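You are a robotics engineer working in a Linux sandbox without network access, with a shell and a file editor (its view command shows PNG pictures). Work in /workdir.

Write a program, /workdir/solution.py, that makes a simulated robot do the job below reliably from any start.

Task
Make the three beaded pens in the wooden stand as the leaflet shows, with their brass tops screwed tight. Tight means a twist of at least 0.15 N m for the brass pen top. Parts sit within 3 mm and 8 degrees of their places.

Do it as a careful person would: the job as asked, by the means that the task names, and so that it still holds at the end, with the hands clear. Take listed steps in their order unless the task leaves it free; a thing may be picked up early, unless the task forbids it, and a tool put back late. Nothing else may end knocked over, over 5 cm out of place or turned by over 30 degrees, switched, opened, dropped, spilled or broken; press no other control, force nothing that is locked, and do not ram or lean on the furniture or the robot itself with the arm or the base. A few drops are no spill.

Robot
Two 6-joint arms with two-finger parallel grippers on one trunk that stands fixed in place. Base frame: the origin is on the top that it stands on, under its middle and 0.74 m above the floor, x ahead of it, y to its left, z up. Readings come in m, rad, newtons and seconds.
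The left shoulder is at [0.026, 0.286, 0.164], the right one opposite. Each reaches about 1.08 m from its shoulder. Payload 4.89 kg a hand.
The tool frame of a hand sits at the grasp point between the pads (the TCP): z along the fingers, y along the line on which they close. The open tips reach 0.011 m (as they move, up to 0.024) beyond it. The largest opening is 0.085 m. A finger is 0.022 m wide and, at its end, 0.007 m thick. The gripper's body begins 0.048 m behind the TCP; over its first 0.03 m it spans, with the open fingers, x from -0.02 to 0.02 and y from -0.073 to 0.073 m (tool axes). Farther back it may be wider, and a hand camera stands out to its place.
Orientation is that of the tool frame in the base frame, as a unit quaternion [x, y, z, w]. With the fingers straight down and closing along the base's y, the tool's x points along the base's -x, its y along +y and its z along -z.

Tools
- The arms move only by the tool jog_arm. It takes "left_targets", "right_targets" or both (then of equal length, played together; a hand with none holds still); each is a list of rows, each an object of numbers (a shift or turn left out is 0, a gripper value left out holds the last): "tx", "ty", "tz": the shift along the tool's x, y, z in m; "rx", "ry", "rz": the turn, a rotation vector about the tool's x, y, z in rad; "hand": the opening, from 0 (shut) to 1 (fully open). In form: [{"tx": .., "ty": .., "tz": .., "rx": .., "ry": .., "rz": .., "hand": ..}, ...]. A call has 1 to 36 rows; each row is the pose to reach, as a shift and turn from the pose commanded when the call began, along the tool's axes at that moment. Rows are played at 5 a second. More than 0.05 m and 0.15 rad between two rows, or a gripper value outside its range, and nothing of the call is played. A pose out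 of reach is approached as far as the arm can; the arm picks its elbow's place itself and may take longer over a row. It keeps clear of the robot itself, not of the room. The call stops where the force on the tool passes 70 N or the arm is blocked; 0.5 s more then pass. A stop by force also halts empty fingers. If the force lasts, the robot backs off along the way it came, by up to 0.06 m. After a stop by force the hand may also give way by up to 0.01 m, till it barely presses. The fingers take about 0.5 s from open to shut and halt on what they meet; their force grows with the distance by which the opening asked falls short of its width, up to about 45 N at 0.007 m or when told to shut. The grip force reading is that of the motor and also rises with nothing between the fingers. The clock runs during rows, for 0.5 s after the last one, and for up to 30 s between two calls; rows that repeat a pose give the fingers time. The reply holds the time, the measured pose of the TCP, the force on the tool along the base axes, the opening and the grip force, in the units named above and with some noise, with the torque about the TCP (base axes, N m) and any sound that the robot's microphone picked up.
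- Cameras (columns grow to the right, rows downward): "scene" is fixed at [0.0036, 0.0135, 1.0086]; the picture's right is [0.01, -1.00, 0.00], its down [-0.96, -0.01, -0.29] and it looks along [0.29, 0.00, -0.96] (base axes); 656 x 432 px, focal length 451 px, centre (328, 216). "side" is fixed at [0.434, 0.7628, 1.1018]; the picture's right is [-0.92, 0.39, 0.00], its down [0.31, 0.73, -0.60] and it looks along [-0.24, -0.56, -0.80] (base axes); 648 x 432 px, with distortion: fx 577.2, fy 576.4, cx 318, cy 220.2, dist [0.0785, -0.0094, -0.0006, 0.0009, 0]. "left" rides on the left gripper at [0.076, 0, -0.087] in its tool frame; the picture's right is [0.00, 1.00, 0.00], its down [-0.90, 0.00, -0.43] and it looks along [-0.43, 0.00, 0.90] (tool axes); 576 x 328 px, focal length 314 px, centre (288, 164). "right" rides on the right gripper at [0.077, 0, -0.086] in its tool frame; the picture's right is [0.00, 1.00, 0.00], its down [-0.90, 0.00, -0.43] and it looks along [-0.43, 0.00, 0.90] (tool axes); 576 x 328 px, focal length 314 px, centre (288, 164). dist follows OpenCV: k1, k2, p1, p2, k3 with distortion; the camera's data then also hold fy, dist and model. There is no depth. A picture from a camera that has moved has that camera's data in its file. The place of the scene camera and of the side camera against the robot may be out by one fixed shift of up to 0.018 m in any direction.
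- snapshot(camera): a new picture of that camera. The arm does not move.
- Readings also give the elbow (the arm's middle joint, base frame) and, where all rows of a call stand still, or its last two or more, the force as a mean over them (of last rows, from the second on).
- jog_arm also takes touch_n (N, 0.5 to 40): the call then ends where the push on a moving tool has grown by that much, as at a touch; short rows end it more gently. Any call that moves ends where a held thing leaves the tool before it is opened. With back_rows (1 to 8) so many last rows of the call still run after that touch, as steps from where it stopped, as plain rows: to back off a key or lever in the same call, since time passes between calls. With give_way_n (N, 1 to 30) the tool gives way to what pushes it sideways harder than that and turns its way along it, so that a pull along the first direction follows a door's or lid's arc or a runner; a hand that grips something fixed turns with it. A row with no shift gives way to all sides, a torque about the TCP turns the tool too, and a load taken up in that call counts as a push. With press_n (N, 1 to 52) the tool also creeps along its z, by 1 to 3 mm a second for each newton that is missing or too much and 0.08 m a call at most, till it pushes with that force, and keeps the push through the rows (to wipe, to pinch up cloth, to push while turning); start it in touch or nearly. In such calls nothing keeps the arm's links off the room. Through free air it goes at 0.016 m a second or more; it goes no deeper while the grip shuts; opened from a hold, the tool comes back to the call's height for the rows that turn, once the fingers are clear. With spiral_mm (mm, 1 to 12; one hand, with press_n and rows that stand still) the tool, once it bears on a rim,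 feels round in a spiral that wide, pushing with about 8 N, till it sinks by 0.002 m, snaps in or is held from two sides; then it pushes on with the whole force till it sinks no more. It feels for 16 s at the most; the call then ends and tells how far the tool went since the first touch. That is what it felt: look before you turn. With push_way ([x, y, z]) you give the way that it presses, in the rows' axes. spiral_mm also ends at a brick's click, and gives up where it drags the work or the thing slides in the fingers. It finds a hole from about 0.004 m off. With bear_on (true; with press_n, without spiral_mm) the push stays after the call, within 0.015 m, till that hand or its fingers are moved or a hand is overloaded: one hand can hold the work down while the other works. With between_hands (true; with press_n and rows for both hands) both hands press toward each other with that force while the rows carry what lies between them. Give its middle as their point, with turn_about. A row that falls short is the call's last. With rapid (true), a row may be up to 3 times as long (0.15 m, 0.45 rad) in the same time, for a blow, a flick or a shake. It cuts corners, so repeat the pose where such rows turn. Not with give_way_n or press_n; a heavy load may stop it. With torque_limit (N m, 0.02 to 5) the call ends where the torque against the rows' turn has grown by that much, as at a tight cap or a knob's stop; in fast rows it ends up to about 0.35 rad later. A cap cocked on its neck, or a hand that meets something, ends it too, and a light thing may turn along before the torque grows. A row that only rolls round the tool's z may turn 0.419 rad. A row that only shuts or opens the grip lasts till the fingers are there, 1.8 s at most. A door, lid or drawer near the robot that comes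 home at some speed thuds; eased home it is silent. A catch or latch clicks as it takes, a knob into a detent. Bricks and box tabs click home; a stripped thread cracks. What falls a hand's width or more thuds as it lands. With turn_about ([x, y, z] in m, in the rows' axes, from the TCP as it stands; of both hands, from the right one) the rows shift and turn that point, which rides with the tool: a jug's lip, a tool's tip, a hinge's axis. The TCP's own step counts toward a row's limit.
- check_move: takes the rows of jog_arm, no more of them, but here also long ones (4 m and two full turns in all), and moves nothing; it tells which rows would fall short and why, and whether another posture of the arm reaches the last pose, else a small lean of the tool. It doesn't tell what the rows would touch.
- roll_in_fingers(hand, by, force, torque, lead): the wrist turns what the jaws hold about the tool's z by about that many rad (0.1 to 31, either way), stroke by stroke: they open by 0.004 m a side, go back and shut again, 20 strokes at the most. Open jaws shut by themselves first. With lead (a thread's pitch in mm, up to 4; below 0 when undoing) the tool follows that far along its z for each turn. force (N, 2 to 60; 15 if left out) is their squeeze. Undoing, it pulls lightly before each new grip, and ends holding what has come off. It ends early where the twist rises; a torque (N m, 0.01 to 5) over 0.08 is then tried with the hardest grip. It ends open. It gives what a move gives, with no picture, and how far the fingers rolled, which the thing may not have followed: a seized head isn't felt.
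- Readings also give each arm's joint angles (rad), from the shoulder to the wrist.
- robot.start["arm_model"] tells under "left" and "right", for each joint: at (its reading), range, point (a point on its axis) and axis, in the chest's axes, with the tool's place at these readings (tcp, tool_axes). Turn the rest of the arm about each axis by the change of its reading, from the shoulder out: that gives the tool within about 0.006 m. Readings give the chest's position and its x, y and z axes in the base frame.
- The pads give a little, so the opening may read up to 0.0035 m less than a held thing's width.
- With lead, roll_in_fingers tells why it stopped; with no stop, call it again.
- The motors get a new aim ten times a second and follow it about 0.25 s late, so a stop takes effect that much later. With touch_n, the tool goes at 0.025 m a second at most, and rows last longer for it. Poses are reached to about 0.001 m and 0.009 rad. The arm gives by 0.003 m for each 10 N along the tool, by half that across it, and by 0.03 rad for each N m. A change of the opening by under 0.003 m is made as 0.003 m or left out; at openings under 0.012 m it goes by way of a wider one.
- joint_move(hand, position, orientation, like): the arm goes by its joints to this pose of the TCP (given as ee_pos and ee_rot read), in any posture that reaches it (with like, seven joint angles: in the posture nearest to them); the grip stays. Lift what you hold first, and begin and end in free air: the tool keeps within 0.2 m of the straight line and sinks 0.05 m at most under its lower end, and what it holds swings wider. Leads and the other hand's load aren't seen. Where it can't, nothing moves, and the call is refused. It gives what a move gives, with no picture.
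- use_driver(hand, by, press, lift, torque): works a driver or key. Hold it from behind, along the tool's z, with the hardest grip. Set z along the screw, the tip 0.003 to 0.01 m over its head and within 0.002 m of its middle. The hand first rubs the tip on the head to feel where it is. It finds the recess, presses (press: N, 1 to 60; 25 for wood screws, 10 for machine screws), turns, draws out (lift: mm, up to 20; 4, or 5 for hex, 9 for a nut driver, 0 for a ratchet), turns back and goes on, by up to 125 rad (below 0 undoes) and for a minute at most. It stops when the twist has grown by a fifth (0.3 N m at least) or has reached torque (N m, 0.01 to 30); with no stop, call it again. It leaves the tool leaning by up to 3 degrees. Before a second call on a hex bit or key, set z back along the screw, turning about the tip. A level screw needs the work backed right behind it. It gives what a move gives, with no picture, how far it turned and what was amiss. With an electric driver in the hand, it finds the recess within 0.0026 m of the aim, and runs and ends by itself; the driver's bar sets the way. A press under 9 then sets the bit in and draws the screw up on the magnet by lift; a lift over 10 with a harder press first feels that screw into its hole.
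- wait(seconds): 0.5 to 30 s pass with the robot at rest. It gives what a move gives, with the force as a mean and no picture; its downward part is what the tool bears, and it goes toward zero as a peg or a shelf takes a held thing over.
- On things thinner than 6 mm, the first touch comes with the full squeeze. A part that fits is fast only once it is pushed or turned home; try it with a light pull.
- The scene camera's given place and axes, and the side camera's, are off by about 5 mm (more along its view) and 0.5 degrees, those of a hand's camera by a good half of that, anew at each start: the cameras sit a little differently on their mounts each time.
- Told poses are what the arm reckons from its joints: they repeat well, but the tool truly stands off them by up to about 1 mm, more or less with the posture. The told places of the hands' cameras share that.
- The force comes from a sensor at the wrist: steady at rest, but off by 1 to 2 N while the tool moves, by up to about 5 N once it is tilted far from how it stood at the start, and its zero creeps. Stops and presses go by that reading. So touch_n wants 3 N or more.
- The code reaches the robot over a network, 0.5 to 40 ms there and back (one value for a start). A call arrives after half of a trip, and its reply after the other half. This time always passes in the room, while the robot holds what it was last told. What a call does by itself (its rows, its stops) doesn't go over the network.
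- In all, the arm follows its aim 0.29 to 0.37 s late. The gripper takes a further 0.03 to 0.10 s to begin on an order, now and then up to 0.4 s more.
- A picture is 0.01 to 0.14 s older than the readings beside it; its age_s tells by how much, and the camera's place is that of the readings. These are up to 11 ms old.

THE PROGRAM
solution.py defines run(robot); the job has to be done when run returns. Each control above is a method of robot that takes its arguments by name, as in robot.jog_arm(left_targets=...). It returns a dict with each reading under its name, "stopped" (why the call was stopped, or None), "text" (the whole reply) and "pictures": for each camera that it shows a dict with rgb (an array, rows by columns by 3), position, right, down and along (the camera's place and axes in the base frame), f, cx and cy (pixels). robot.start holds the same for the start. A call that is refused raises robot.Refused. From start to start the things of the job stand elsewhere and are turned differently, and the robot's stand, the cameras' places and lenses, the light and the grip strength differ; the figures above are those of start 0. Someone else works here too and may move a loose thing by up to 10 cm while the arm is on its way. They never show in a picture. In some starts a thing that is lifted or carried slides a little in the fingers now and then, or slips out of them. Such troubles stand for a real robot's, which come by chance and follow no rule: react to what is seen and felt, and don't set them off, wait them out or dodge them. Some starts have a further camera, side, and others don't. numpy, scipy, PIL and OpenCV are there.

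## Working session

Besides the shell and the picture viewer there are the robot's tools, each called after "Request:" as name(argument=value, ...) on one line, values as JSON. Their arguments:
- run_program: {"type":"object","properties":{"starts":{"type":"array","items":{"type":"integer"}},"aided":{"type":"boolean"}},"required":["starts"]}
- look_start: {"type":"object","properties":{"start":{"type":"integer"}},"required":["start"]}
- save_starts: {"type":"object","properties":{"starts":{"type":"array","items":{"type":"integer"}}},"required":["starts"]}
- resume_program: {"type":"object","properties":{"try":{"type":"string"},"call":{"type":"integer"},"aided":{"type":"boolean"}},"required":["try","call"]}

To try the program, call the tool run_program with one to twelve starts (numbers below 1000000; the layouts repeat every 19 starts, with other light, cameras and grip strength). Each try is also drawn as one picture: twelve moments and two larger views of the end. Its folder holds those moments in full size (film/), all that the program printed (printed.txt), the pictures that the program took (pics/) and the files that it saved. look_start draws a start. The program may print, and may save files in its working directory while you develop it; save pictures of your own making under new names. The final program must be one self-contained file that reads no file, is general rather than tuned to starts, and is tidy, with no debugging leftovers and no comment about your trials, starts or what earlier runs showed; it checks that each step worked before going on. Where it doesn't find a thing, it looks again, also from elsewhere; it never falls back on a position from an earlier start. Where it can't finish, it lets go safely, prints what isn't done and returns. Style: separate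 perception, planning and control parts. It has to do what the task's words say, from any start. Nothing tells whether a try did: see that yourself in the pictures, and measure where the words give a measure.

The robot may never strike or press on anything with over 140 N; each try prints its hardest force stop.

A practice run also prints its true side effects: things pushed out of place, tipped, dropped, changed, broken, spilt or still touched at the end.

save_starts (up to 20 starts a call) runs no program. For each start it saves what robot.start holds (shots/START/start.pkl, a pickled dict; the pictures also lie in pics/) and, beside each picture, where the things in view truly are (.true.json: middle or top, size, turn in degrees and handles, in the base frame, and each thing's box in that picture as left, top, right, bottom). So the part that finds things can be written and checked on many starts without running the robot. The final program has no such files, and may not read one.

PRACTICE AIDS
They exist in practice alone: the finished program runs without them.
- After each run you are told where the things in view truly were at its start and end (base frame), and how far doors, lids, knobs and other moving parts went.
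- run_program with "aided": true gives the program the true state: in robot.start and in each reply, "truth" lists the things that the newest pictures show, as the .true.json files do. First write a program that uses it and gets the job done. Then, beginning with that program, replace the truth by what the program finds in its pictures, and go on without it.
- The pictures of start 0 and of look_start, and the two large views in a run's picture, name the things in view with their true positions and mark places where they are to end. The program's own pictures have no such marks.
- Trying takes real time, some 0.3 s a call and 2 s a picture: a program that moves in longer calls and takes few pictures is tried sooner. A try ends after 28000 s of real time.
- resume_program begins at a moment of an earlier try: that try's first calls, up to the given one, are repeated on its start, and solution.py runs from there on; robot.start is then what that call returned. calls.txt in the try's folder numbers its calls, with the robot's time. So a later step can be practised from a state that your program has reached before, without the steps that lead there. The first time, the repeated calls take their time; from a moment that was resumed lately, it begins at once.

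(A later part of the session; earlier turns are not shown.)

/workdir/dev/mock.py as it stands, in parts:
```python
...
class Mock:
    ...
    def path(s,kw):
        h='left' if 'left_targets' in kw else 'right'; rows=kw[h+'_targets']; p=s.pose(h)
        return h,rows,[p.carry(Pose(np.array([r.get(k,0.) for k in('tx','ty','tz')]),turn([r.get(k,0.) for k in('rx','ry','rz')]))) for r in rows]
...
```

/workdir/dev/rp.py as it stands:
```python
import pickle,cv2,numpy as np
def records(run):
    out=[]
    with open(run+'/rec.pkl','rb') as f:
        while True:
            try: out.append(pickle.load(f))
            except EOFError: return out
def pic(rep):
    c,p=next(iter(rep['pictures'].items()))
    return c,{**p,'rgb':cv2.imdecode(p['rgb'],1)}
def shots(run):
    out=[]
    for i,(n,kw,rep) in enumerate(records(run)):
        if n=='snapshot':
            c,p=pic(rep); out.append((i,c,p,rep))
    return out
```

Request:
run_program(starts=[135,136,139,142,143,144,145,146,147,148,150,151])

```text
start 135: the program ran to its end; ended at 1402 s after 840 calls; force stops 0; side effects: none; picture: runs/034_start135/film.png
truly, at the start (base frame, m): wooden pen stand middle [0.252, -0.051, 0.02], turned -70.0 degrees; red round bead middle [0.25, 0.254, 0.021], turned -89.0 degrees; white disc bead middle [0.306, 0.195, 0.018], turned -89.0 degrees; green faceted bead middle [0.141, 0.009, 0.007], turned -54.0 degrees; gold beadable pen middle [0.29, -0.35, 0.075], turned -90.0 degrees; teal faceted bead middle [0.267, 0.085, 0.007], turned -111.0 degrees; blue round bead middle [0.305, 0.121, 0.008], turned 41.0 degrees; orange disc bead middle [0.305, 0.255, 0.018], turned -89.0 degrees; pink beadable pen middle [0.29, -0.23, 0.075], turned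 -90.0 degrees; yellow disc bead middle [0.195, 0.253, 0.018], turned -89.0 degrees; purple faceted bead middle [0.362, 0.313, 0.007], turned -128.0 degrees; pink round bead middle [0.251, 0.194, 0.021], turned -89.0 degrees; blue beadable pen middle [0.29, -0.29, 0.075], turned -90.0 degrees; brass pen top middle [0.358, -0.176, 0.008], turned 124.0 degrees; brass pen top middle [0.238, -0.266, 0.016], turned 107.0 degrees; brass pen top middle [0.221, -0.33, 0.016], turned -129.0 degrees
truly, at the end (base frame, m): wooden pen stand middle [0.252, -0.052, 0.02], turned -70.0 degrees; red round bead middle [0.23, 0.009, 0.104], turned 159.0 degrees; white disc bead middle [0.23, 0.009, 0.117], turned -112.0 degrees; green faceted bead middle [0.23, 0.009, 0.129], turned -81.0 degrees; gold beadable pen middle [0.23, 0.01, 0.075], turned -38.0 degrees; teal faceted bead middle [0.251, -0.052, 0.103], turned -180.0 degrees; blue round bead middle [0.251, -0.052, 0.118], turned -51.0 degrees; orange disc bead middle [0.251, -0.052, 0.131], turned 122.0 degrees; pink beadable pen middle [0.251, -0.052, 0.075], turned -147.0 degrees; yellow disc bead middle [0.274, -0.112, 0.101], turned 95.0 degrees; purple faceted bead middle [0.274, -0.112, 0.113], turned 76.0 degrees; pink round bead middle [0.274, -0.113, 0.128], turned 127.0 degrees; blue beadable pen middle [0.274, -0.113, 0.075], turned -176.0 degrees; brass pen top middle [0.274, -0.113, 0.145], turned -2.0 degrees; brass pen top middle [0.251, -0.052, 0.145], turned 53.0 degrees; brass pen top middle [0.23, 0.01, 0.145], turned -114.0 degrees

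start 136: the program ran to its end; ended at 1469 s after 885 calls; force stops 0; side effects: none; picture: runs/034_start136/film.png
truly, at the start (base frame, m): wooden pen stand middle [0.249, 0.01, 0.02], turned -106.0 degrees; red round bead middle [0.3, 0.28, 0.021], turned -90.0 degrees; white disc bead middle [0.355, 0.22, 0.018], turned -90.0 degrees; green faceted bead middle [0.315, 0.421, 0.007], turned 120.0 degrees; gold beadable pen middle [0.34, -0.3, 0.075], turned -90.0 degrees; teal faceted bead middle [0.353, 0.041, 0.007], turned -95.0 degrees; blue round bead middle [0.406, 0.115, 0.008], turned -11.0 degrees; orange disc bead middle [0.355, 0.28, 0.018], turned -90.0 degrees; pink beadable pen middle [0.34, -0.18, 0.075], turned -90.0 degrees; yellow disc bead middle [0.245, 0.28, 0.018], turned -90.0 degrees; purple faceted bead middle [0.167, 0.329, 0.007], turned -42.0 degrees; pink round bead middle [0.3, 0.22, 0.021], turned -90.0 degrees; blue beadable pen middle [0.34, -0.24, 0.075], turned -90.0 degrees; brass pen top middle [0.243, -0.138, 0.008], turned -13.0 degrees; brass pen top middle [0.311, -0.181, 0.016], turned 41.0 degrees; brass pen top middle [0.317, -0.272, 0.016], turned -61.0 degrees
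truly, at the end (base frame, m): wooden pen stand middle [0.247, 0.009, 0.02], turned -106.0 degrees; red round bead middle [0.265, 0.071, 0.104], turned -152.0 degrees; white disc bead middle [0.264, 0.072, 0.117], turned -179.0 degrees; green faceted bead middle [0.265, 0.071, 0.129], turned 22.0 degrees; gold beadable pen middle [0.264, 0.072, 0.075], turned -113.0 degrees; teal faceted bead middle [0.246, 0.009, 0.103], turned 151.0 degrees; blue round bead middle [0.246, 0.009, 0.118], turned -153.0 degrees; orange disc bead middle [0.246, 0.009, 0.131], turned 156.0 degrees; pink beadable pen middle [0.246, 0.009, 0.075], turned -164.0 degrees; yellow disc bead middle [0.229, -0.054, 0.101], turned 173.0 degrees; purple faceted bead middle [0.229, -0.054, 0.113], turned -137.0 degrees; pink round bead middle [0.23, -0.054, 0.128], turned -135.0 degrees; blue beadable pen middle [0.229, -0.054, 0.075], turned -62.0 degrees; brass pen top middle [0.23, -0.054, 0.145], turned 41.0 degrees; brass pen top middle [0.264, 0.072, 0.145], turned -6.0 degrees; brass pen top middle [0.246, 0.009, 0.145], turned -79.0 degrees

start 139: the program ran to its end; ended at 1470 s after 861 calls; force stops 0; side effects: none; picture: runs/034_start139/film.png
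truly, at the start (base frame, m): wooden pen stand middle [0.337, -0.026, 0.02], turned 55.0 degrees; red round bead middle [0.344, 0.288, 0.021], turned 154.0 degrees; white disc bead middle [0.404, 0.172, 0.018], turned -89.0 degrees; green faceted bead middle [0.457, 0.091, 0.007], turned -135.0 degrees; gold beadable pen middle [0.39, -0.35, 0.075], turned -90.0 degrees; teal faceted bead middle [0.256, 0.179, 0.007], turned -133.0 degrees; blue round bead middle [0.212, 0.255, 0.008], turned 124.0 degrees; orange disc bead middle [0.402, 0.232, 0.018], turned -89.0 degrees; pink beadable pen middle [0.39, -0.23, 0.075], turned -90.0 degrees; yellow disc bead middle [0.292, 0.23, 0.018], turned -89.0 degrees; purple faceted bead middle [0.313, 0.362, 0.007], turned 117.0 degrees; pink round bead middle [0.363, 0.197, 0.016], turned -79.0 degrees; blue beadable pen middle [0.39, -0.29, 0.075], turned -90.0 degrees; brass pen top middle [0.371, -0.164, 0.008], turned -145.0 degrees; brass pen top middle [0.358, -0.326, 0.016], turned -74.0 degrees; brass pen top middle [0.326, -0.283, 0.016], turned 152.0 degrees
truly, at the end (base frame, m): wooden pen stand middle [0.336, -0.025, 0.02], turned 54.0 degrees; red round bead middle [0.298, -0.077, 0.104], turned 12.0 degrees; white disc bead middle [0.297, -0.077, 0.117], turned 129.0 degrees; green faceted bead middle [0.298, -0.077, 0.129], turned 122.0 degrees; gold beadable pen middle [0.298, -0.077, 0.075], turned -112.0 degrees; teal faceted bead middle [0.336, -0.025, 0.103], turned -153.0 degrees; blue round bead middle [0.336, -0.024, 0.118], turned -24.0 degrees; orange disc bead middle [0.336, -0.024, 0.131], turned 155.0 degrees; pink beadable pen middle [0.336, -0.024, 0.075], turned 177.0 degrees;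 yellow disc bead middle [0.374, 0.028, 0.101], turned -158.0 degrees; purple faceted bead middle [0.374, 0.028, 0.113], turned 60.0 degrees; pink round bead middle [0.375, 0.028, 0.128], turned -142.0 degrees; blue beadable pen middle [0.374, 0.028, 0.075], turned -43.0 degrees; brass pen top middle [0.336, -0.024, 0.145], turned 152.0 degrees; brass pen top middle [0.298, -0.077, 0.145], turned -94.0 degrees; brass pen top middle [0.374, 0.028, 0.145], turned 153.0 degrees

start 142: the program ran to its end; ended at 1333 s after 816 calls; force stops 0; side effects: none; picture: runs/034_start142/film.png
truly, at the start (base frame, m): wooden pen stand middle [0.328, -0.001, 0.02], turned -93.0 degrees; red round bead middle [0.315, 0.336, 0.017], turned 95.0 degrees; white disc bead middle [0.405, 0.22, 0.018], turned -90.0 degrees; green faceted bead middle [0.201, 0.133, 0.007], turned 55.0 degrees; gold beadable pen middle [0.39, -0.3, 0.075], turned -90.0 degrees; teal faceted bead middle [0.41, 0.1, 0.007], turned 53.0 degrees; blue round bead middle [0.239, 0.35, 0.008], turned -114.0 degrees; orange disc bead middle [0.405, 0.28, 0.018], turned -90.0 degrees; pink beadable pen middle [0.39, -0.18, 0.075], turned -90.0 degrees; yellow disc bead middle [0.295, 0.28, 0.018], turned -90.0 degrees; purple faceted bead middle [0.501, 0.302, 0.007], turned 10.0 degrees; pink round bead middle [0.363, 0.262, 0.016], turned -90.0 degrees; blue beadable pen middle [0.39, -0.24, 0.075], turned -90.0 degrees; brass pen top middle [0.463, -0.364, 0.008], turned -87.0 degrees; brass pen top middle [0.355, -0.183, 0.016], turned 166.0 degrees; brass pen top middle [0.305, -0.3, 0.021], turned 90.0 degrees
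truly, at the end (base frame, m): wooden pen stand middle [0.326, -0.002, 0.02], turned -93.0 degrees; red round bead middle [0.329, 0.064, 0.104], turned -171.0 degrees; white disc bead middle [0.329, 0.064, 0.117], turned -99.0 degrees; green faceted bead middle [0.328, 0.064, 0.129], turned 13.0 degrees; gold beadable pen middle [0.328, 0.063, 0.075], turned -97.0 degrees; teal faceted bead middle [0.326, -0.002, 0.103], turned 73.0 degrees; blue round bead middle [0.325, -0.002, 0.118], turned 148.0 degrees; orange disc bead middle [0.325, -0.002, 0.131], turned -177.0 degrees; pink beadable pen middle [0.325, -0.002, 0.075], turned -139.0 degrees; yellow disc bead middle [0.322, -0.067, 0.101], turned -146.0 degrees; purple faceted bead middle [0.322, -0.067, 0.113], turned -73.0 degrees; pink round bead middle [0.322, -0.067, 0.128], turned 162.0 degrees; blue beadable pen middle [0.322, -0.067, 0.075], turned -133.0 degrees; brass pen top middle [0.322, -0.067, 0.145], turned -117.0 degrees; brass pen top middle [0.328, 0.063, 0.145], turned 157.0 degrees; brass pen top middle [0.325, -0.002, 0.145], turned 100.0 degrees

start 143: the program ran to its end; ended at 1385 s after 818 calls; force stops 0; side effects: none; picture: runs/034_start143/film.png
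truly, at the start (base frame, m): wooden pen stand middle [0.312, 0.009, 0.02], turned -103.0 degrees; red round bead middle [0.354, 0.272, 0.021], turned -89.0 degrees; white disc bead middle [0.41, 0.213, 0.018], turned -89.0 degrees; green faceted bead middle [0.247, 0.279, 0.007], turned 149.0 degrees; gold beadable pen middle [0.39, -0.3, 0.075], turned -90.0 degrees; teal faceted bead middle [0.448, 0.203, 0.007], turned 109.0 degrees; blue round bead middle [0.298, 0.372, 0.008], turned -174.0 degrees; orange disc bead middle [0.408, 0.273, 0.018], turned -89.0 degrees; pink beadable pen middle [0.39, -0.18, 0.075], turned -90.0 degrees; yellow disc bead middle [0.299, 0.271, 0.018], turned -89.0 degrees; purple faceted bead middle [0.232, 0.234, 0.007], turned 156.0 degrees; pink round bead middle [0.363, 0.231, 0.016], turned -103.0 degrees; blue beadable pen middle [0.39, -0.24, 0.075], turned -90.0 degrees; brass pen top middle [0.232, -0.226, 0.008], turned -64.0 degrees; brass pen top middle [0.339, -0.208, 0.016], turned 48.0 degrees; brass pen top middle [0.356, -0.28, 0.016], turned 128.0 degrees
truly, at the end (base frame, m): wooden pen stand middle [0.31, 0.009, 0.02], turned -103.0 degrees; red round bead middle [0.325, 0.073, 0.104], turned -149.0 degrees; white disc bead middle [0.325, 0.073, 0.117], turned -97.0 degrees; green faceted bead middle [0.325, 0.072, 0.129], turned 126.0 degrees; gold beadable pen middle [0.325, 0.072, 0.075], turned -69.0 degrees; teal faceted bead middle [0.311, 0.01, 0.103], turned -93.0 degrees; blue round bead middle [0.31, 0.01, 0.118], turned 46.0 degrees; orange disc bead middle [0.31, 0.01, 0.131], turned 149.0 degrees; pink beadable pen middle [0.31, 0.009, 0.075], turned 147.0 degrees; yellow disc bead middle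 [0.295, -0.055, 0.101], turned 173.0 degrees; purple faceted bead middle [0.295, -0.054, 0.113], turned 111.0 degrees; pink round bead middle [0.296, -0.055, 0.128], turned -153.0 degrees; blue beadable pen middle [0.295, -0.054, 0.075], turned -53.0 degrees; brass pen top middle [0.31, 0.009, 0.145], turned -166.0 degrees; brass pen top middle [0.325, 0.072, 0.145], turned 65.0 degrees; brass pen top middle [0.296, -0.054, 0.145], turned 115.0 degrees

start 144: the program ran to its end; ended at 1706 s after 1000 calls; force stops 0; side effects: none; picture: runs/034_start144/film.png
truly, at the start (base frame, m): wooden pen stand middle [0.342, -0.093, 0.02], turned 90.0 degrees; red round bead middle [0.343, 0.19, 0.016], turned 87.0 degrees; white disc bead middle [0.405, 0.12, 0.018], turned -90.0 degrees; green faceted bead middle [0.273, 0.308, 0.007], turned 168.0 degrees; gold beadable pen middle [0.39, -0.4, 0.075], turned -90.0 degrees; teal faceted bead middle [0.493, 0.274, 0.007], turned 53.0 degrees; blue round bead middle [0.298, 0.239, 0.021], turned -128.0 degrees; orange disc bead middle [0.405, 0.18, 0.018], turned -90.0 degrees; pink beadable pen middle [0.39, -0.28, 0.075], turned -90.0 degrees; yellow disc bead middle [0.295, 0.18, 0.018], turned -90.0 degrees; purple faceted bead middle [0.275, 0.055, 0.007], turned 108.0 degrees; pink round bead middle [0.353, 0.147, 0.016], turned -96.0 degrees; blue beadable pen middle [0.39, -0.34, 0.075], turned -90.0 degrees; brass pen top middle [0.232, -0.375, 0.008], turned 85.0 degrees; brass pen top middle [0.307, -0.284, 0.022], turned 65.0 degrees; brass pen top middle [0.335, -0.34, 0.016], turned 13.0 degrees
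truly, at the end (base frame, m): wooden pen stand middle [0.341, -0.093, 0.02], turned 89.0 degrees; red round bead middle [0.341, -0.158, 0.104], turned -1.0 degrees; white disc bead middle [0.34, -0.158, 0.117], turned 158.0 degrees; green faceted bead middle [0.34, -0.158, 0.129], turned 32.0 degrees; gold beadable pen middle [0.341, -0.158, 0.075], turned -133.0 degrees; teal faceted bead middle [0.341, -0.093, 0.103], turned -60.0 degrees; blue round bead middle [0.341, -0.094, 0.118], turned 46.0 degrees; orange disc bead middle [0.341, -0.094, 0.131], turned -174.0 degrees; pink beadable pen middle [0.341, -0.093, 0.075], turned -135.0 degrees; yellow disc bead middle [0.342, -0.028, 0.101], turned -87.0 degrees; purple faceted bead middle [0.342, -0.028, 0.113], turned 74.0 degrees; pink round bead middle [0.342, -0.028, 0.128], turned -140.0 degrees; blue beadable pen middle [0.342, -0.028, 0.075], turned -74.0 degrees; brass pen top middle [0.341, -0.158, 0.145], turned 11.0 degrees; brass pen top middle [0.342, -0.028, 0.145], turned 53.0 degrees; brass pen top middle [0.341, -0.093, 0.145], turned 11.0 degrees

start 145: the program ran to its end; ended at 1369 s after 783 calls; force stops 0; side effects: none; picture: runs/034_start145/film.png
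truly, at the start (base frame, m): wooden pen stand middle [0.25, -0.139, 0.02], turned 149.0 degrees; red round bead middle [0.23, 0.193, 0.016], turned -70.0 degrees; white disc bead middle [0.305, 0.12, 0.018], turned -90.0 degrees; green faceted bead middle [0.371, 0.013, 0.007], turned 67.0 degrees; gold beadable pen middle [0.29, -0.4, 0.075], turned -90.0 degrees; teal faceted bead middle [0.11, 0.25, 0.007], turned 5.0 degrees; blue round bead middle [0.314, 0.327, 0.008], turned -82.0 degrees; orange disc bead middle [0.305, 0.18, 0.018], turned -90.0 degrees; pink beadable pen middle [0.29, -0.28, 0.075], turned -90.0 degrees; yellow disc bead middle [0.195, 0.18, 0.018], turned -90.0 degrees; purple faceted bead middle [0.152, 0.192, 0.007], turned 36.0 degrees; pink round bead middle [0.25, 0.12, 0.021], turned -90.0 degrees; blue beadable pen middle [0.29, -0.34, 0.075], turned -90.0 degrees; brass pen top middle [0.221, -0.01, 0.008], turned 154.0 degrees; brass pen top middle [0.228, -0.389, 0.016], turned -144.0 degrees; brass pen top middle [0.239, -0.309, 0.016], turned -61.0 degrees
truly, at the end (base frame, m): wooden pen stand middle [0.251, -0.138, 0.02], turned 150.0 degrees; red round bead middle [0.307, -0.169, 0.104], turned -135.0 degrees; white disc bead middle [0.307, -0.17, 0.117], turned 143.0 degrees; green faceted bead middle [0.307, -0.17, 0.129], turned 21.0 degrees; gold beadable pen middle [0.307, -0.17, 0.075], turned -69.0 degrees; teal faceted bead middle [0.251, -0.138, 0.103], turned 162.0 degrees; blue round bead middle [0.251, -0.138, 0.118], turned 120.0 degrees; orange disc bead middle [0.251, -0.138, 0.131], turned 173.0 degrees; pink beadable pen middle [0.251, -0.137, 0.075], turned -76.0 degrees; yellow disc bead middle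 [0.195, -0.105, 0.101], turned -173.0 degrees; purple faceted bead middle [0.195, -0.105, 0.113], turned -24.0 degrees; pink round bead middle [0.195, -0.105, 0.128], turned -155.0 degrees; blue beadable pen middle [0.195, -0.104, 0.075], turned -24.0 degrees; brass pen top middle [0.195, -0.105, 0.145], turned 102.0 degrees; brass pen top middle [0.251, -0.137, 0.145], turned -172.0 degrees; brass pen top middle [0.307, -0.17, 0.145], turned -84.0 degrees

start 146: the program ran to its end; ended at 1385 s after 806 calls; force stops 0; side effects: none; picture: runs/034_start146/film.png
truly, at the start (base frame, m): wooden pen stand middle [0.374, -0.006, 0.02], turned -102.0 degrees; red round bead middle [0.35, 0.28, 0.021], turned -90.0 degrees; white disc bead middle [0.405, 0.22, 0.018], turned -90.0 degrees; green faceted bead middle [0.197, 0.205, 0.007], turned -112.0 degrees; gold beadable pen middle [0.39, -0.3, 0.075], turned -90.0 degrees; teal faceted bead middle [0.279, 0.087, 0.007], turned -89.0 degrees; blue round bead middle [0.246, 0.33, 0.008], turned 163.0 degrees; orange disc bead middle [0.405, 0.28, 0.018], turned -90.0 degrees; pink beadable pen middle [0.39, -0.18, 0.075], turned -90.0 degrees; yellow disc bead middle [0.295, 0.28, 0.018], turned -90.0 degrees; purple faceted bead middle [0.464, 0.215, 0.007], turned 29.0 degrees; pink round bead middle [0.333, 0.337, 0.016], turned 162.0 degrees; blue beadable pen middle [0.39, -0.24, 0.075], turned -90.0 degrees; brass pen top middle [0.357, 0.146, 0.008], turned 151.0 degrees; brass pen top middle [0.349, -0.245, 0.016], turned 98.0 degrees; brass pen top middle [0.298, -0.205, 0.016], turned 39.0 degrees
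truly, at the end (base frame, m): wooden pen stand middle [0.373, -0.006, 0.02], turned -102.0 degrees; red round bead middle [0.387, 0.058, 0.104], turned -128.0 degrees; white disc bead middle [0.387, 0.058, 0.117], turned -85.0 degrees; green faceted bead middle [0.387, 0.058, 0.129], turned -160.0 degrees; gold beadable pen middle [0.387, 0.058, 0.075], turned -72.0 degrees; teal faceted bead middle [0.373, -0.006, 0.103], turned -90.0 degrees; blue round bead middle [0.373, -0.006, 0.118], turned 24.0 degrees; orange disc bead middle [0.373, -0.006, 0.131], turned -150.0 degrees; pink beadable pen middle [0.373, -0.006, 0.075], turned -137.0 degrees; yellow disc bead middle [0.36, -0.07, 0.101], turned -155.0 degrees; purple faceted bead middle [0.36, -0.07, 0.113], turned -23.0 degrees; pink round bead middle [0.36, -0.07, 0.128], turned 12.0 degrees; blue beadable pen middle [0.36, -0.069, 0.075], turned 177.0 degrees; brass pen top middle [0.36, -0.07, 0.145], turned 57.0 degrees; brass pen top middle [0.373, -0.006, 0.145], turned 107.0 degrees; brass pen top middle [0.387, 0.058, 0.145], turned 66.0 degrees

start 147: the program ran to its end; ended at 1428 s after 825 calls; force stops 0; side effects: none; picture: runs/034_start147/film.png
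truly, at the start (base frame, m): wooden pen stand middle [0.296, 0.092, 0.02], turned -95.0 degrees; red round bead middle [0.325, 0.422, 0.016], turned 126.0 degrees; white disc bead middle [0.355, 0.32, 0.018], turned -90.0 degrees; green faceted bead middle [0.406, 0.338, 0.007], turned 96.0 degrees; gold beadable pen middle [0.34, -0.2, 0.075], turned -90.0 degrees; teal faceted bead middle [0.253, 0.533, 0.007], turned 52.0 degrees; blue round bead middle [0.373, 0.131, 0.008], turned 73.0 degrees; orange disc bead middle [0.355, 0.38, 0.018], turned -90.0 degrees; pink beadable pen middle [0.34, -0.08, 0.075], turned -90.0 degrees; yellow disc bead middle [0.245, 0.38, 0.018], turned -90.0 degrees; purple faceted bead middle [0.206, 0.303, 0.007], turned -74.0 degrees; pink round bead middle [0.3, 0.32, 0.021], turned -90.0 degrees; blue beadable pen middle [0.34, -0.14, 0.075], turned -90.0 degrees; brass pen top middle [0.204, 0.032, 0.008], turned -105.0 degrees; brass pen top middle [0.286, -0.096, 0.016], turned -131.0 degrees; brass pen top middle [0.255, -0.2, 0.021], turned 90.0 degrees
truly, at the end (base frame, m): wooden pen stand middle [0.295, 0.093, 0.02], turned -95.0 degrees; red round bead middle [0.301, 0.158, 0.104], turned 14.0 degrees; white disc bead middle [0.301, 0.158, 0.117], turned -167.0 degrees; green faceted bead middle [0.301, 0.158, 0.129], turned 10.0 degrees; gold beadable pen middle [0.301, 0.159, 0.075], turned -95.0 degrees; teal faceted bead middle [0.294, 0.094, 0.103], turned 114.0 degrees; blue round bead middle [0.294, 0.094, 0.118], turned -37.0 degrees; orange disc bead middle [0.294, 0.094, 0.131], turned 60.0 degrees; pink beadable pen middle [0.294, 0.094, 0.075], turned 113.0 degrees; yellow disc bead middle [0.29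, 0.029, 0.101], turned -148.0 degrees; purple faceted bead middle [0.29, 0.029, 0.113], turned -136.0 degrees; pink round bead middle [0.29, 0.029, 0.128], turned -121.0 degrees; blue beadable pen middle [0.289, 0.029, 0.075], turned -89.0 degrees; brass pen top middle [0.29, 0.029, 0.145], turned -126.0 degrees; brass pen top middle [0.294, 0.094, 0.145], turned 103.0 degrees; brass pen top middle [0.301, 0.158, 0.145], turned 80.0 degrees

start 148: the program ran to its end; ended at 1408 s after 816 calls; force stops 0; side effects: none; picture: runs/034_start148/film.png
truly, at the start (base frame, m): wooden pen stand middle [0.295, -0.071, 0.02], turned -73.0 degrees; red round bead middle [0.326, 0.219, 0.016], turned 17.0 degrees; white disc bead middle [0.355, 0.12, 0.018], turned -90.0 degrees; green faceted bead middle [0.174, 0.169, 0.007], turned -81.0 degrees; gold beadable pen middle [0.34, -0.4, 0.075], turned -90.0 degrees; teal faceted bead middle [0.273, 0.324, 0.007], turned -122.0 degrees; blue round bead middle [0.414, 0.021, 0.008], turned -175.0 degrees; orange disc bead middle [0.355, 0.18, 0.018], turned -90.0 degrees; pink beadable pen middle [0.34, -0.28, 0.075], turned -90.0 degrees; yellow disc bead middle [0.245, 0.18, 0.018], turned -90.0 degrees; purple faceted bead middle [0.372, 0.312, 0.007], turned 106.0 degrees; pink round bead middle [0.3, 0.12, 0.021], turned -90.0 degrees; blue beadable pen middle [0.34, -0.34, 0.075], turned -90.0 degrees; brass pen top middle [0.201, 0.0, 0.008], turned -22.0 degrees; brass pen top middle [0.281, -0.312, 0.016], turned 90.0 degrees; brass pen top middle [0.274, -0.382, 0.016], turned -9.0 degrees
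truly, at the end (base frame, m): wooden pen stand middle [0.294, -0.071, 0.02], turned -73.0 degrees; red round bead middle [0.275, -0.008, 0.104], turned -53.0 degrees; white disc bead middle [0.275, -0.008, 0.117], turned -151.0 degrees; green faceted bead middle [0.275, -0.008, 0.129], turned -99.0 degrees; gold beadable pen middle [0.275, -0.008, 0.075], turned -49.0 degrees; teal faceted bead middle [0.294, -0.071, 0.103], turned 165.0 degrees; blue round bead middle [0.294, -0.071, 0.118], turned -174.0 degrees; orange disc bead middle [0.294, -0.071, 0.131], turned 2.0 degrees; pink beadable pen middle [0.294, -0.071, 0.075], turned -118.0 degrees; yellow disc bead middle [0.312, -0.133, 0.101], turned -173.0 degrees; purple faceted bead middle [0.312, -0.133, 0.113], turned 63.0 degrees; pink round bead middle [0.312, -0.133, 0.128], turned -146.0 degrees; blue beadable pen middle [0.313, -0.133, 0.075], turned -57.0 degrees; brass pen top middle [0.294, -0.071, 0.145], turned -70.0 degrees; brass pen top middle [0.312, -0.133, 0.145], turned 128.0 degrees; brass pen top middle [0.275, -0.008, 0.145], turned -18.0 degrees

start 150: the program ran to its end; ended at 1163 s after 699 calls; force stops 0; side effects: none; picture: runs/034_start150/film.png
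truly, at the start (base frame, m): wooden pen stand middle [0.354, -0.013, 0.02], turned 56.0 degrees; red round bead middle [0.369, 0.297, 0.016], turned -67.0 degrees; white disc bead middle [0.404, 0.237, 0.018], turned -94.0 degrees; green faceted bead middle [0.243, 0.142, 0.007], turned 140.0 degrees; gold beadable pen middle [0.39, -0.3, 0.075], turned -90.0 degrees; teal faceted bead middle [0.451, 0.349, 0.007], turned 40.0 degrees; blue round bead middle [0.325, 0.199, 0.008], turned 138.0 degrees; orange disc bead middle [0.408, 0.297, 0.018], turned -94.0 degrees; pink beadable pen middle [0.39, -0.18, 0.075], turned -90.0 degrees; yellow disc bead middle [0.298, 0.305, 0.018], turned -94.0 degrees; purple faceted bead middle [0.409, 0.399, 0.007], turned 168.0 degrees; pink round bead middle [0.356, 0.254, 0.016], turned -27.0 degrees; blue beadable pen middle [0.39, -0.24, 0.075], turned -90.0 degrees; brass pen top middle [0.292, -0.3, 0.017], turned -64.0 degrees; brass pen top middle [0.354, -0.24, 0.016], turned -142.0 degrees; brass pen top middle [0.331, -0.281, 0.016], turned -117.0 degrees
truly, at the end (base frame, m): wooden pen stand middle [0.353, -0.013, 0.02], turned 55.0 degrees; red round bead middle [0.315, -0.066, 0.104], turned 180.0 degrees; white disc bead middle [0.316, -0.066, 0.117], turned -174.0 degrees; green faceted bead middle [0.315, -0.066, 0.129], turned 102.0 degrees; gold beadable pen middle [0.316, -0.066, 0.075], turned -78.0 degrees; teal faceted bead middle [0.353, -0.013, 0.103], turned -51.0 degrees; blue round bead middle [0.352, -0.013, 0.118], turned 75.0 degrees; orange disc bead middle [0.353, -0.013, 0.131], turned -149.0 degrees; pink beadable pen middle [0.353, -0.013, 0.075], turned -110.0 degrees; yellow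 disc bead middle [0.391, 0.039, 0.101], turned -144.0 degrees; purple faceted bead middle [0.391, 0.039, 0.113], turned 82.0 degrees; pink round bead middle [0.39, 0.039, 0.128], turned -79.0 degrees; blue beadable pen middle [0.391, 0.04, 0.075], turned -24.0 degrees; brass pen top middle [0.316, -0.066, 0.145], turned -80.0 degrees; brass pen top middle [0.353, -0.013, 0.145], turned -106.0 degrees; brass pen top middle [0.391, 0.039, 0.145], turned -86.0 degrees

start 151: the program ran to its end; ended at 1321 s after 805 calls; force stops 0; side effects: none; picture: runs/034_start151/film.png
truly, at the start (base frame, m): wooden pen stand middle [0.322, -0.054, 0.02], turned -129.0 degrees; red round bead middle [0.3, 0.23, 0.021], turned -90.0 degrees; white disc bead middle [0.355, 0.17, 0.018], turned -90.0 degrees; green faceted bead middle [0.352, 0.352, 0.007], turned -29.0 degrees; gold beadable pen middle [0.34, -0.35, 0.075], turned -90.0 degrees; teal faceted bead middle [0.263, 0.098, 0.007], turned 168.0 degrees; blue round bead middle [0.159, -0.127, 0.008], turned -52.0 degrees; orange disc bead middle [0.355, 0.23, 0.018], turned -90.0 degrees; pink beadable pen middle [0.34, -0.23, 0.075], turned -90.0 degrees; yellow disc bead middle [0.245, 0.23, 0.018], turned -90.0 degrees; purple faceted bead middle [0.155, 0.251, 0.007], turned 28.0 degrees; pink round bead middle [0.3, 0.17, 0.021], turned -90.0 degrees; blue beadable pen middle [0.34, -0.29, 0.075], turned -90.0 degrees; brass pen top middle [0.248, -0.406, 0.008], turned -17.0 degrees; brass pen top middle [0.285, -0.334, 0.016], turned -146.0 degrees; brass pen top middle [0.249, -0.241, 0.017], turned -105.0 degrees
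truly, at the end (base frame, m): wooden pen stand middle [0.322, -0.053, 0.02], turned -129.0 degrees; red round bead middle [0.363, -0.003, 0.104], turned 119.0 degrees; white disc bead middle [0.362, -0.003, 0.117], turned 161.0 degrees; green faceted bead middle [0.362, -0.003, 0.129], turned 164.0 degrees; gold beadable pen middle [0.363, -0.002, 0.075], turned -166.0 degrees; teal faceted bead middle [0.322, -0.052, 0.103], turned 69.0 degrees; blue round bead middle [0.322, -0.053, 0.118], turned -99.0 degrees; orange disc bead middle [0.322, -0.053, 0.131], turned -156.0 degrees; pink beadable pen middle [0.322, -0.053, 0.075], turned -87.0 degrees; yellow disc bead middle [0.281, -0.104, 0.101], turned -158.0 degrees; purple faceted bead middle [0.282, -0.103, 0.113], turned -63.0 degrees; pink round bead middle [0.281, -0.104, 0.128], turned -175.0 degrees; blue beadable pen middle [0.281, -0.103, 0.075], turned -156.0 degrees; brass pen top middle [0.362, -0.003, 0.145], turned -112.0 degrees; brass pen top middle [0.322, -0.053, 0.145], turned 176.0 degrees; brass pen top middle [0.282, -0.103, 0.145], turned -131.0 degrees
```

```bash
cd /workdir; for d in runs/034_*; do echo "== ${d#runs/}: $(cat $d/printed.txt | head -c 200) weigh: $(grep ' weigh ' $d/log.txt | awk '{if(NR%2)a=$4; else printf "%.2f ",$4-a}') | wring: $(grep -B1 'tighten DONE' <(grep 'wring\|tighten DONE' $d/log.txt) | grep wring | awk '{printf "%s ",$4}')"; grep "TROUBLE\|STUCK\|UNSURE\|STOP\|set_down\|CAME" $d/log.txt | cut -c1-130; done
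```

```text
== 034_start135:  weigh: -0.40 -0.25 0.14 -0.13 -0.21  | wring: 0.200 0.160 0.185 
  #484 t809 set_down 
== 034_start136:  weigh: 0.07 -0.12 -0.24 -0.11 -0.70  | wring: 0.185 0.190 0.186 
  #319 t523 jog TROUBLE the green faceted bead slipped out of the right hand
  #523 t851 set_down 
  #544 t888 set_down 
== 034_start139:  weigh: -0.11 -0.11 0.46  | wring: 0.195 0.200 0.185 
  #133 t244 jog STOP stopped in row 2 (left hand): the held thing left the tool; the commanded pose is now the measured one | stop
  #146 t264 pull_off STILL STUCK
  #148 t270 add TROUBLE the red round bead does not come off its peg
  #187 t331 study_part red round bead n2 [327.2 280.4 17.8] tilt 65.8 sup 0.93 hits 65 UNSURE
  #190 t335 study_part red round bead n3 [327.2 280.3 17.7] tilt 66.1 sup 0.91 hits 96 UNSURE
  #206 t366 set_down 
== 034_start142:  weigh: -0.31 0.05 0.05 0.25  | wring: 0.190 0.180 0.185 
  #114 t195 study_part red round bead n2 [315.2 336.3 16.5] tilt 65.6 sup 0.89 hits 62 UNSURE
  #127 t217 jog TROUBLE the red round bead slipped out of the left hand
== 034_start143:  weigh: -0.50 0.02 0.24 0.02  | wring: 0.184 0.185 0.195 
== 034_start144:  weigh: -0.28 0.11 0.03  | wring: 0.185 0.180 0.185 
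  #116 t202 add TROUBLE the red round bead was not found
  #305 t512 pull_off TROUBLE the fingers missed the blue round bead
  #306 t513 jog STOP stopped in row 5 (left hand): the held thing left the tool; the commanded pose is now the measured one | stop
  #361 t602 set_down 
  #600 t995 pull_off STILL STUCK
  #602 t1000 add TROUBLE the brass top does not come off its peg
  #655 t1078 set_down 
  #675 t1111 set_down 
== 034_start145:  weigh: -0.12 0.40 0.23 0.51  | wring: 0.195 0.210 0.190 
  #300 t515 add TROUBLE the green faceted bead was not found
== 034_start146:  weigh: 0.15 -0.32 0.16 0.16  | wring: 0.205 0.190 0.184 
  #404 t663 set_down 
  #424 t698 set_down 
== 034_start147:  weigh: 0.35 -0.14 0.35 -0.28 0.11  | wring: 0.195 0.180 0.190 
  #264 t449 add TROUBLE the purple faceted bead was not found
== 034_start148:  weigh: 0.20 0.18 0.76 0.01  | wring: 0.186 0.215 0.196 
  #338 t547 take STUCK
  #360 t596 pull_off CAME
  #372 t626 set_down 
  #444 t740 study_part brass top n2 [281.6 -313.1 19.1] tilt 0.3 sup 0.02 hits 1 UNSURE
  #499 t824 add TROUBLE the brass top was not found
== 034_start150:  weigh: -0.37 -0.23 0.01  | wring: 0.190 0.200 0.205 
  #374 t571 study_part brass top n2 [331.2 -280.8 16.0] tilt 1.3 sup 0.92 hits 30 UNSURE
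== 034_start151:  weigh: 0.04 0.19 -0.18 0.34 0.15  | wring: 0.171 0.185 0.190 
```

View /workdir/runs/034_start144/film.png

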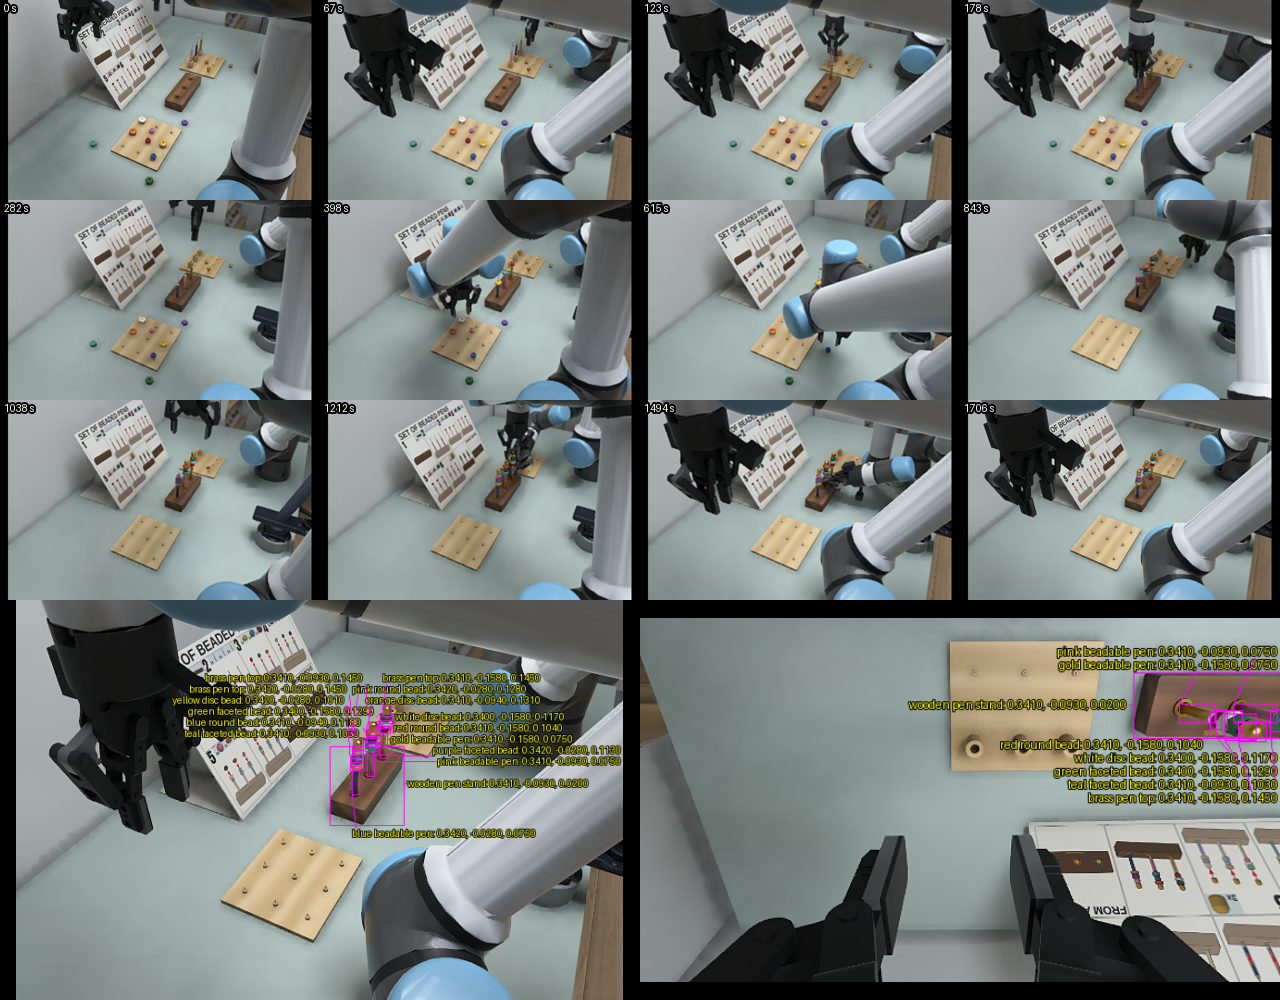

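```bash
cd /workdir; cat > tmp/tq.py <<'E'
import sys,glob; sys.path.insert(0,'/workdir/dev')
from rp import *
from scipy.spatial.transform import Rotation
for r in sys.argv[1:]:
    R=records(r); cur=[]; idle=None; out=[]; last=None; pens=[]; prev=-999
    for i,(n,kw,rep) in enumerate(R):
        if n!='jog_arm' or isinstance(rep,str): continue
        h='left' if 'left_targets' in kw else 'right'; rows=kw[h+'_targets']
        z=Rotation.from_quat(rep[h+'_ee_rot']).as_matrix()[:,2]; t=-np.dot(rep[h+'_torque'],z)
        o='right' if h=='left' else 'left'; to=-np.dot(rep[o+'_torque'],z)
        if rows==[{'rz':.06}]*3:
            if not cur:
                if i-prev>15: pens.append([])
                pens[-1].append(cur)
            cur.append(t-idle); prev=i
        else:
            if cur: cur=[]
            if rep[h+'_opening']>.02: idle=t
    print(r[5:])
    for p in pens: print('   ',' | '.join(' '.join('%2.0f'%(100*x) for x in s) for s in p))
E
python3 tmp/tq.py runs/034_start13[569] runs/034_start14[2348] runs/034_start151 runs/033_start11[45]; dev/C 034_start135 700 702 | cut -c1-250
```

```text
034_start135
     4  7 10 14 14 15 17 21 19 13 12 15 16
     1  6  7 12 12 16 18 16 17 13 13 12 12 | 14 17 17 15 13 12 14 16 16 14 13 11 11 | 13 16 15 17 14 14 10  4  6  7 16 15 12
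    10 10 14 12 11 11 10  9 12 16 16 16 12 | 12 13 15 17 17 14 11 12 14 15 15 14 14 |  9 13 16 18 18 16 15 12 16 17 19 18 16
034_start136
     3  2  7  9 13 16 16 18 16 18 17 15 13 | 15 18 17 18 15 12 16 18 18 19 16 13 12
    10 11 12 13 15 17 19 17 17 17 17 14 13 | 13 15 18 16 15 14 12 16 18 20 16 16 12
     7  8 10  9  5 10 13 14 15 15 15 13 16 | 18 16 18 16 14 12 15 19 18 17 16 12 15
034_start139
    13  8  8 10 12 15 18 17 19 17 13 12 15 | 17 18 18 16 13 12 16 18 20 19 14 12 14
     6  7  9 11 10 17 14  7 12 15 18 18 15 | 16 12 16 18 20 20 17 15 12 16 18 19 19
    13 17 20 17 14 10 13 15 19 18 14 13 13
034_start142
    18 17 16 13 12 13 18 20 18 14 12 13 15
     7  8 12 13 14 14  9 13 14 14 17 15 13 |  9  9 10  7 14 19 17 17 15 10 12 16 17
     7  9  8  8 13 12  9 13 14 15 16 14 12 | 12 15 16 17 18 11  9 14 15 19 18 17 14
034_start143
     2  5 10 11 15 17 15 19 18 16 13 14 15
     5  8  9  9  9 16 17 16 13  9 14 16 18 | 18 16 13 10 13 15 18 17 14 13  9 14 16 | 19 18 16 14 12 15 18 18 16 13 12 14 18
    15 14 10  8  7  6 14 19 16 12 10 13 16 | 18 19 17 15 15 12 16 18 21
034_start144
     5  8  9  9  8 14 14  9 12 15 16 17 17 | 15 12 15 18 19 18 17 15 13 16 17 18 19
    13 16 16 15 10  8  7 10 12 16 17 14 12 | 14 15 16 18 16 16 14 12 15 17 17 19 16
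    16 16 16 12  9 11 10 16 19 18 18 12 14
034_start148
    13 16 17 19 18 19 14 14 14 14 17 16 17
     9 10 13 10 18 19 20 19 17 11 16 20 23
     3  8  9 15 18 17 19 18 21
034_start151
     8 10 11  9 16 17 18 15 14 11 12 17 17 | 15 16 10 11 11 14 16 16 12 11 12 14 15 | 16 18 13  9 13 15 16 18 15 15 11 13 14
    16 13 10  8 10 16 18 16 14 13 12 16 18 | 19 18 16 15 11 15 17 18 18 15 13 11 13
    14 15 16 18 20 18 17 13 12 14 15 18 18
033_start114
     4  7 11 15 17 18 17 17 15 10 14 16 17 | 16 16 17 12 13 15 17 16 16 15 10 12 16 | 17 17 16 13 12 12 15 17 17 14 12 12 13
     7  6  8 10  9 12 15 17 14 13 12 15 17 | 16 16 14 11 10 13 15 19 15 11 10 14 14 | 19 18 17 16 11 16 17 22 18 16 14 14 15
    10 10 15 14 17 17 19 18 14 15 12 16 20
033_start115
    14 16 19 20 15 14  6 14 15 19 16 18 15
    11 12 16 16 17 16 18 15 14 12  9  7  7 | 11 16 15 12 10 13 16 18 17 16 14 10 13 | 15 17 18 14 13 12 14 16 17 16 14 10 13
     9 10 10 16 18 18 19 14 14 16 18 19 18
#700 jog_arm {'right_targets': "13 rows last {'tx': -0.0002, 'ty': 0.0003, 'tz': 0.0404}", 'touch_n': 8.0}
   t 1195.0 [0.2789, -0.1221, 0.0706] F [0.7, -1.3, 1.7] T [-0.22, -0.03, -0.06] o 0.0251
#701 jog_arm {'right_targets': '1 rows last {}'}
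   t 1196.0 [0.2789, -0.1221, 0.0706] F [0.1, -1.5, 2.0] T [-0.16, -0.07, -0.13] o 0.0096
#702 check_move {'left_targets': "36 rows last {'tx': 0.0648, 'ty': -0.5311, 'tz': 0.1659, 'rx': 0.0031, 'ry': 0.0054, 'rz': 1.0472}"}
    every row is in reach
```

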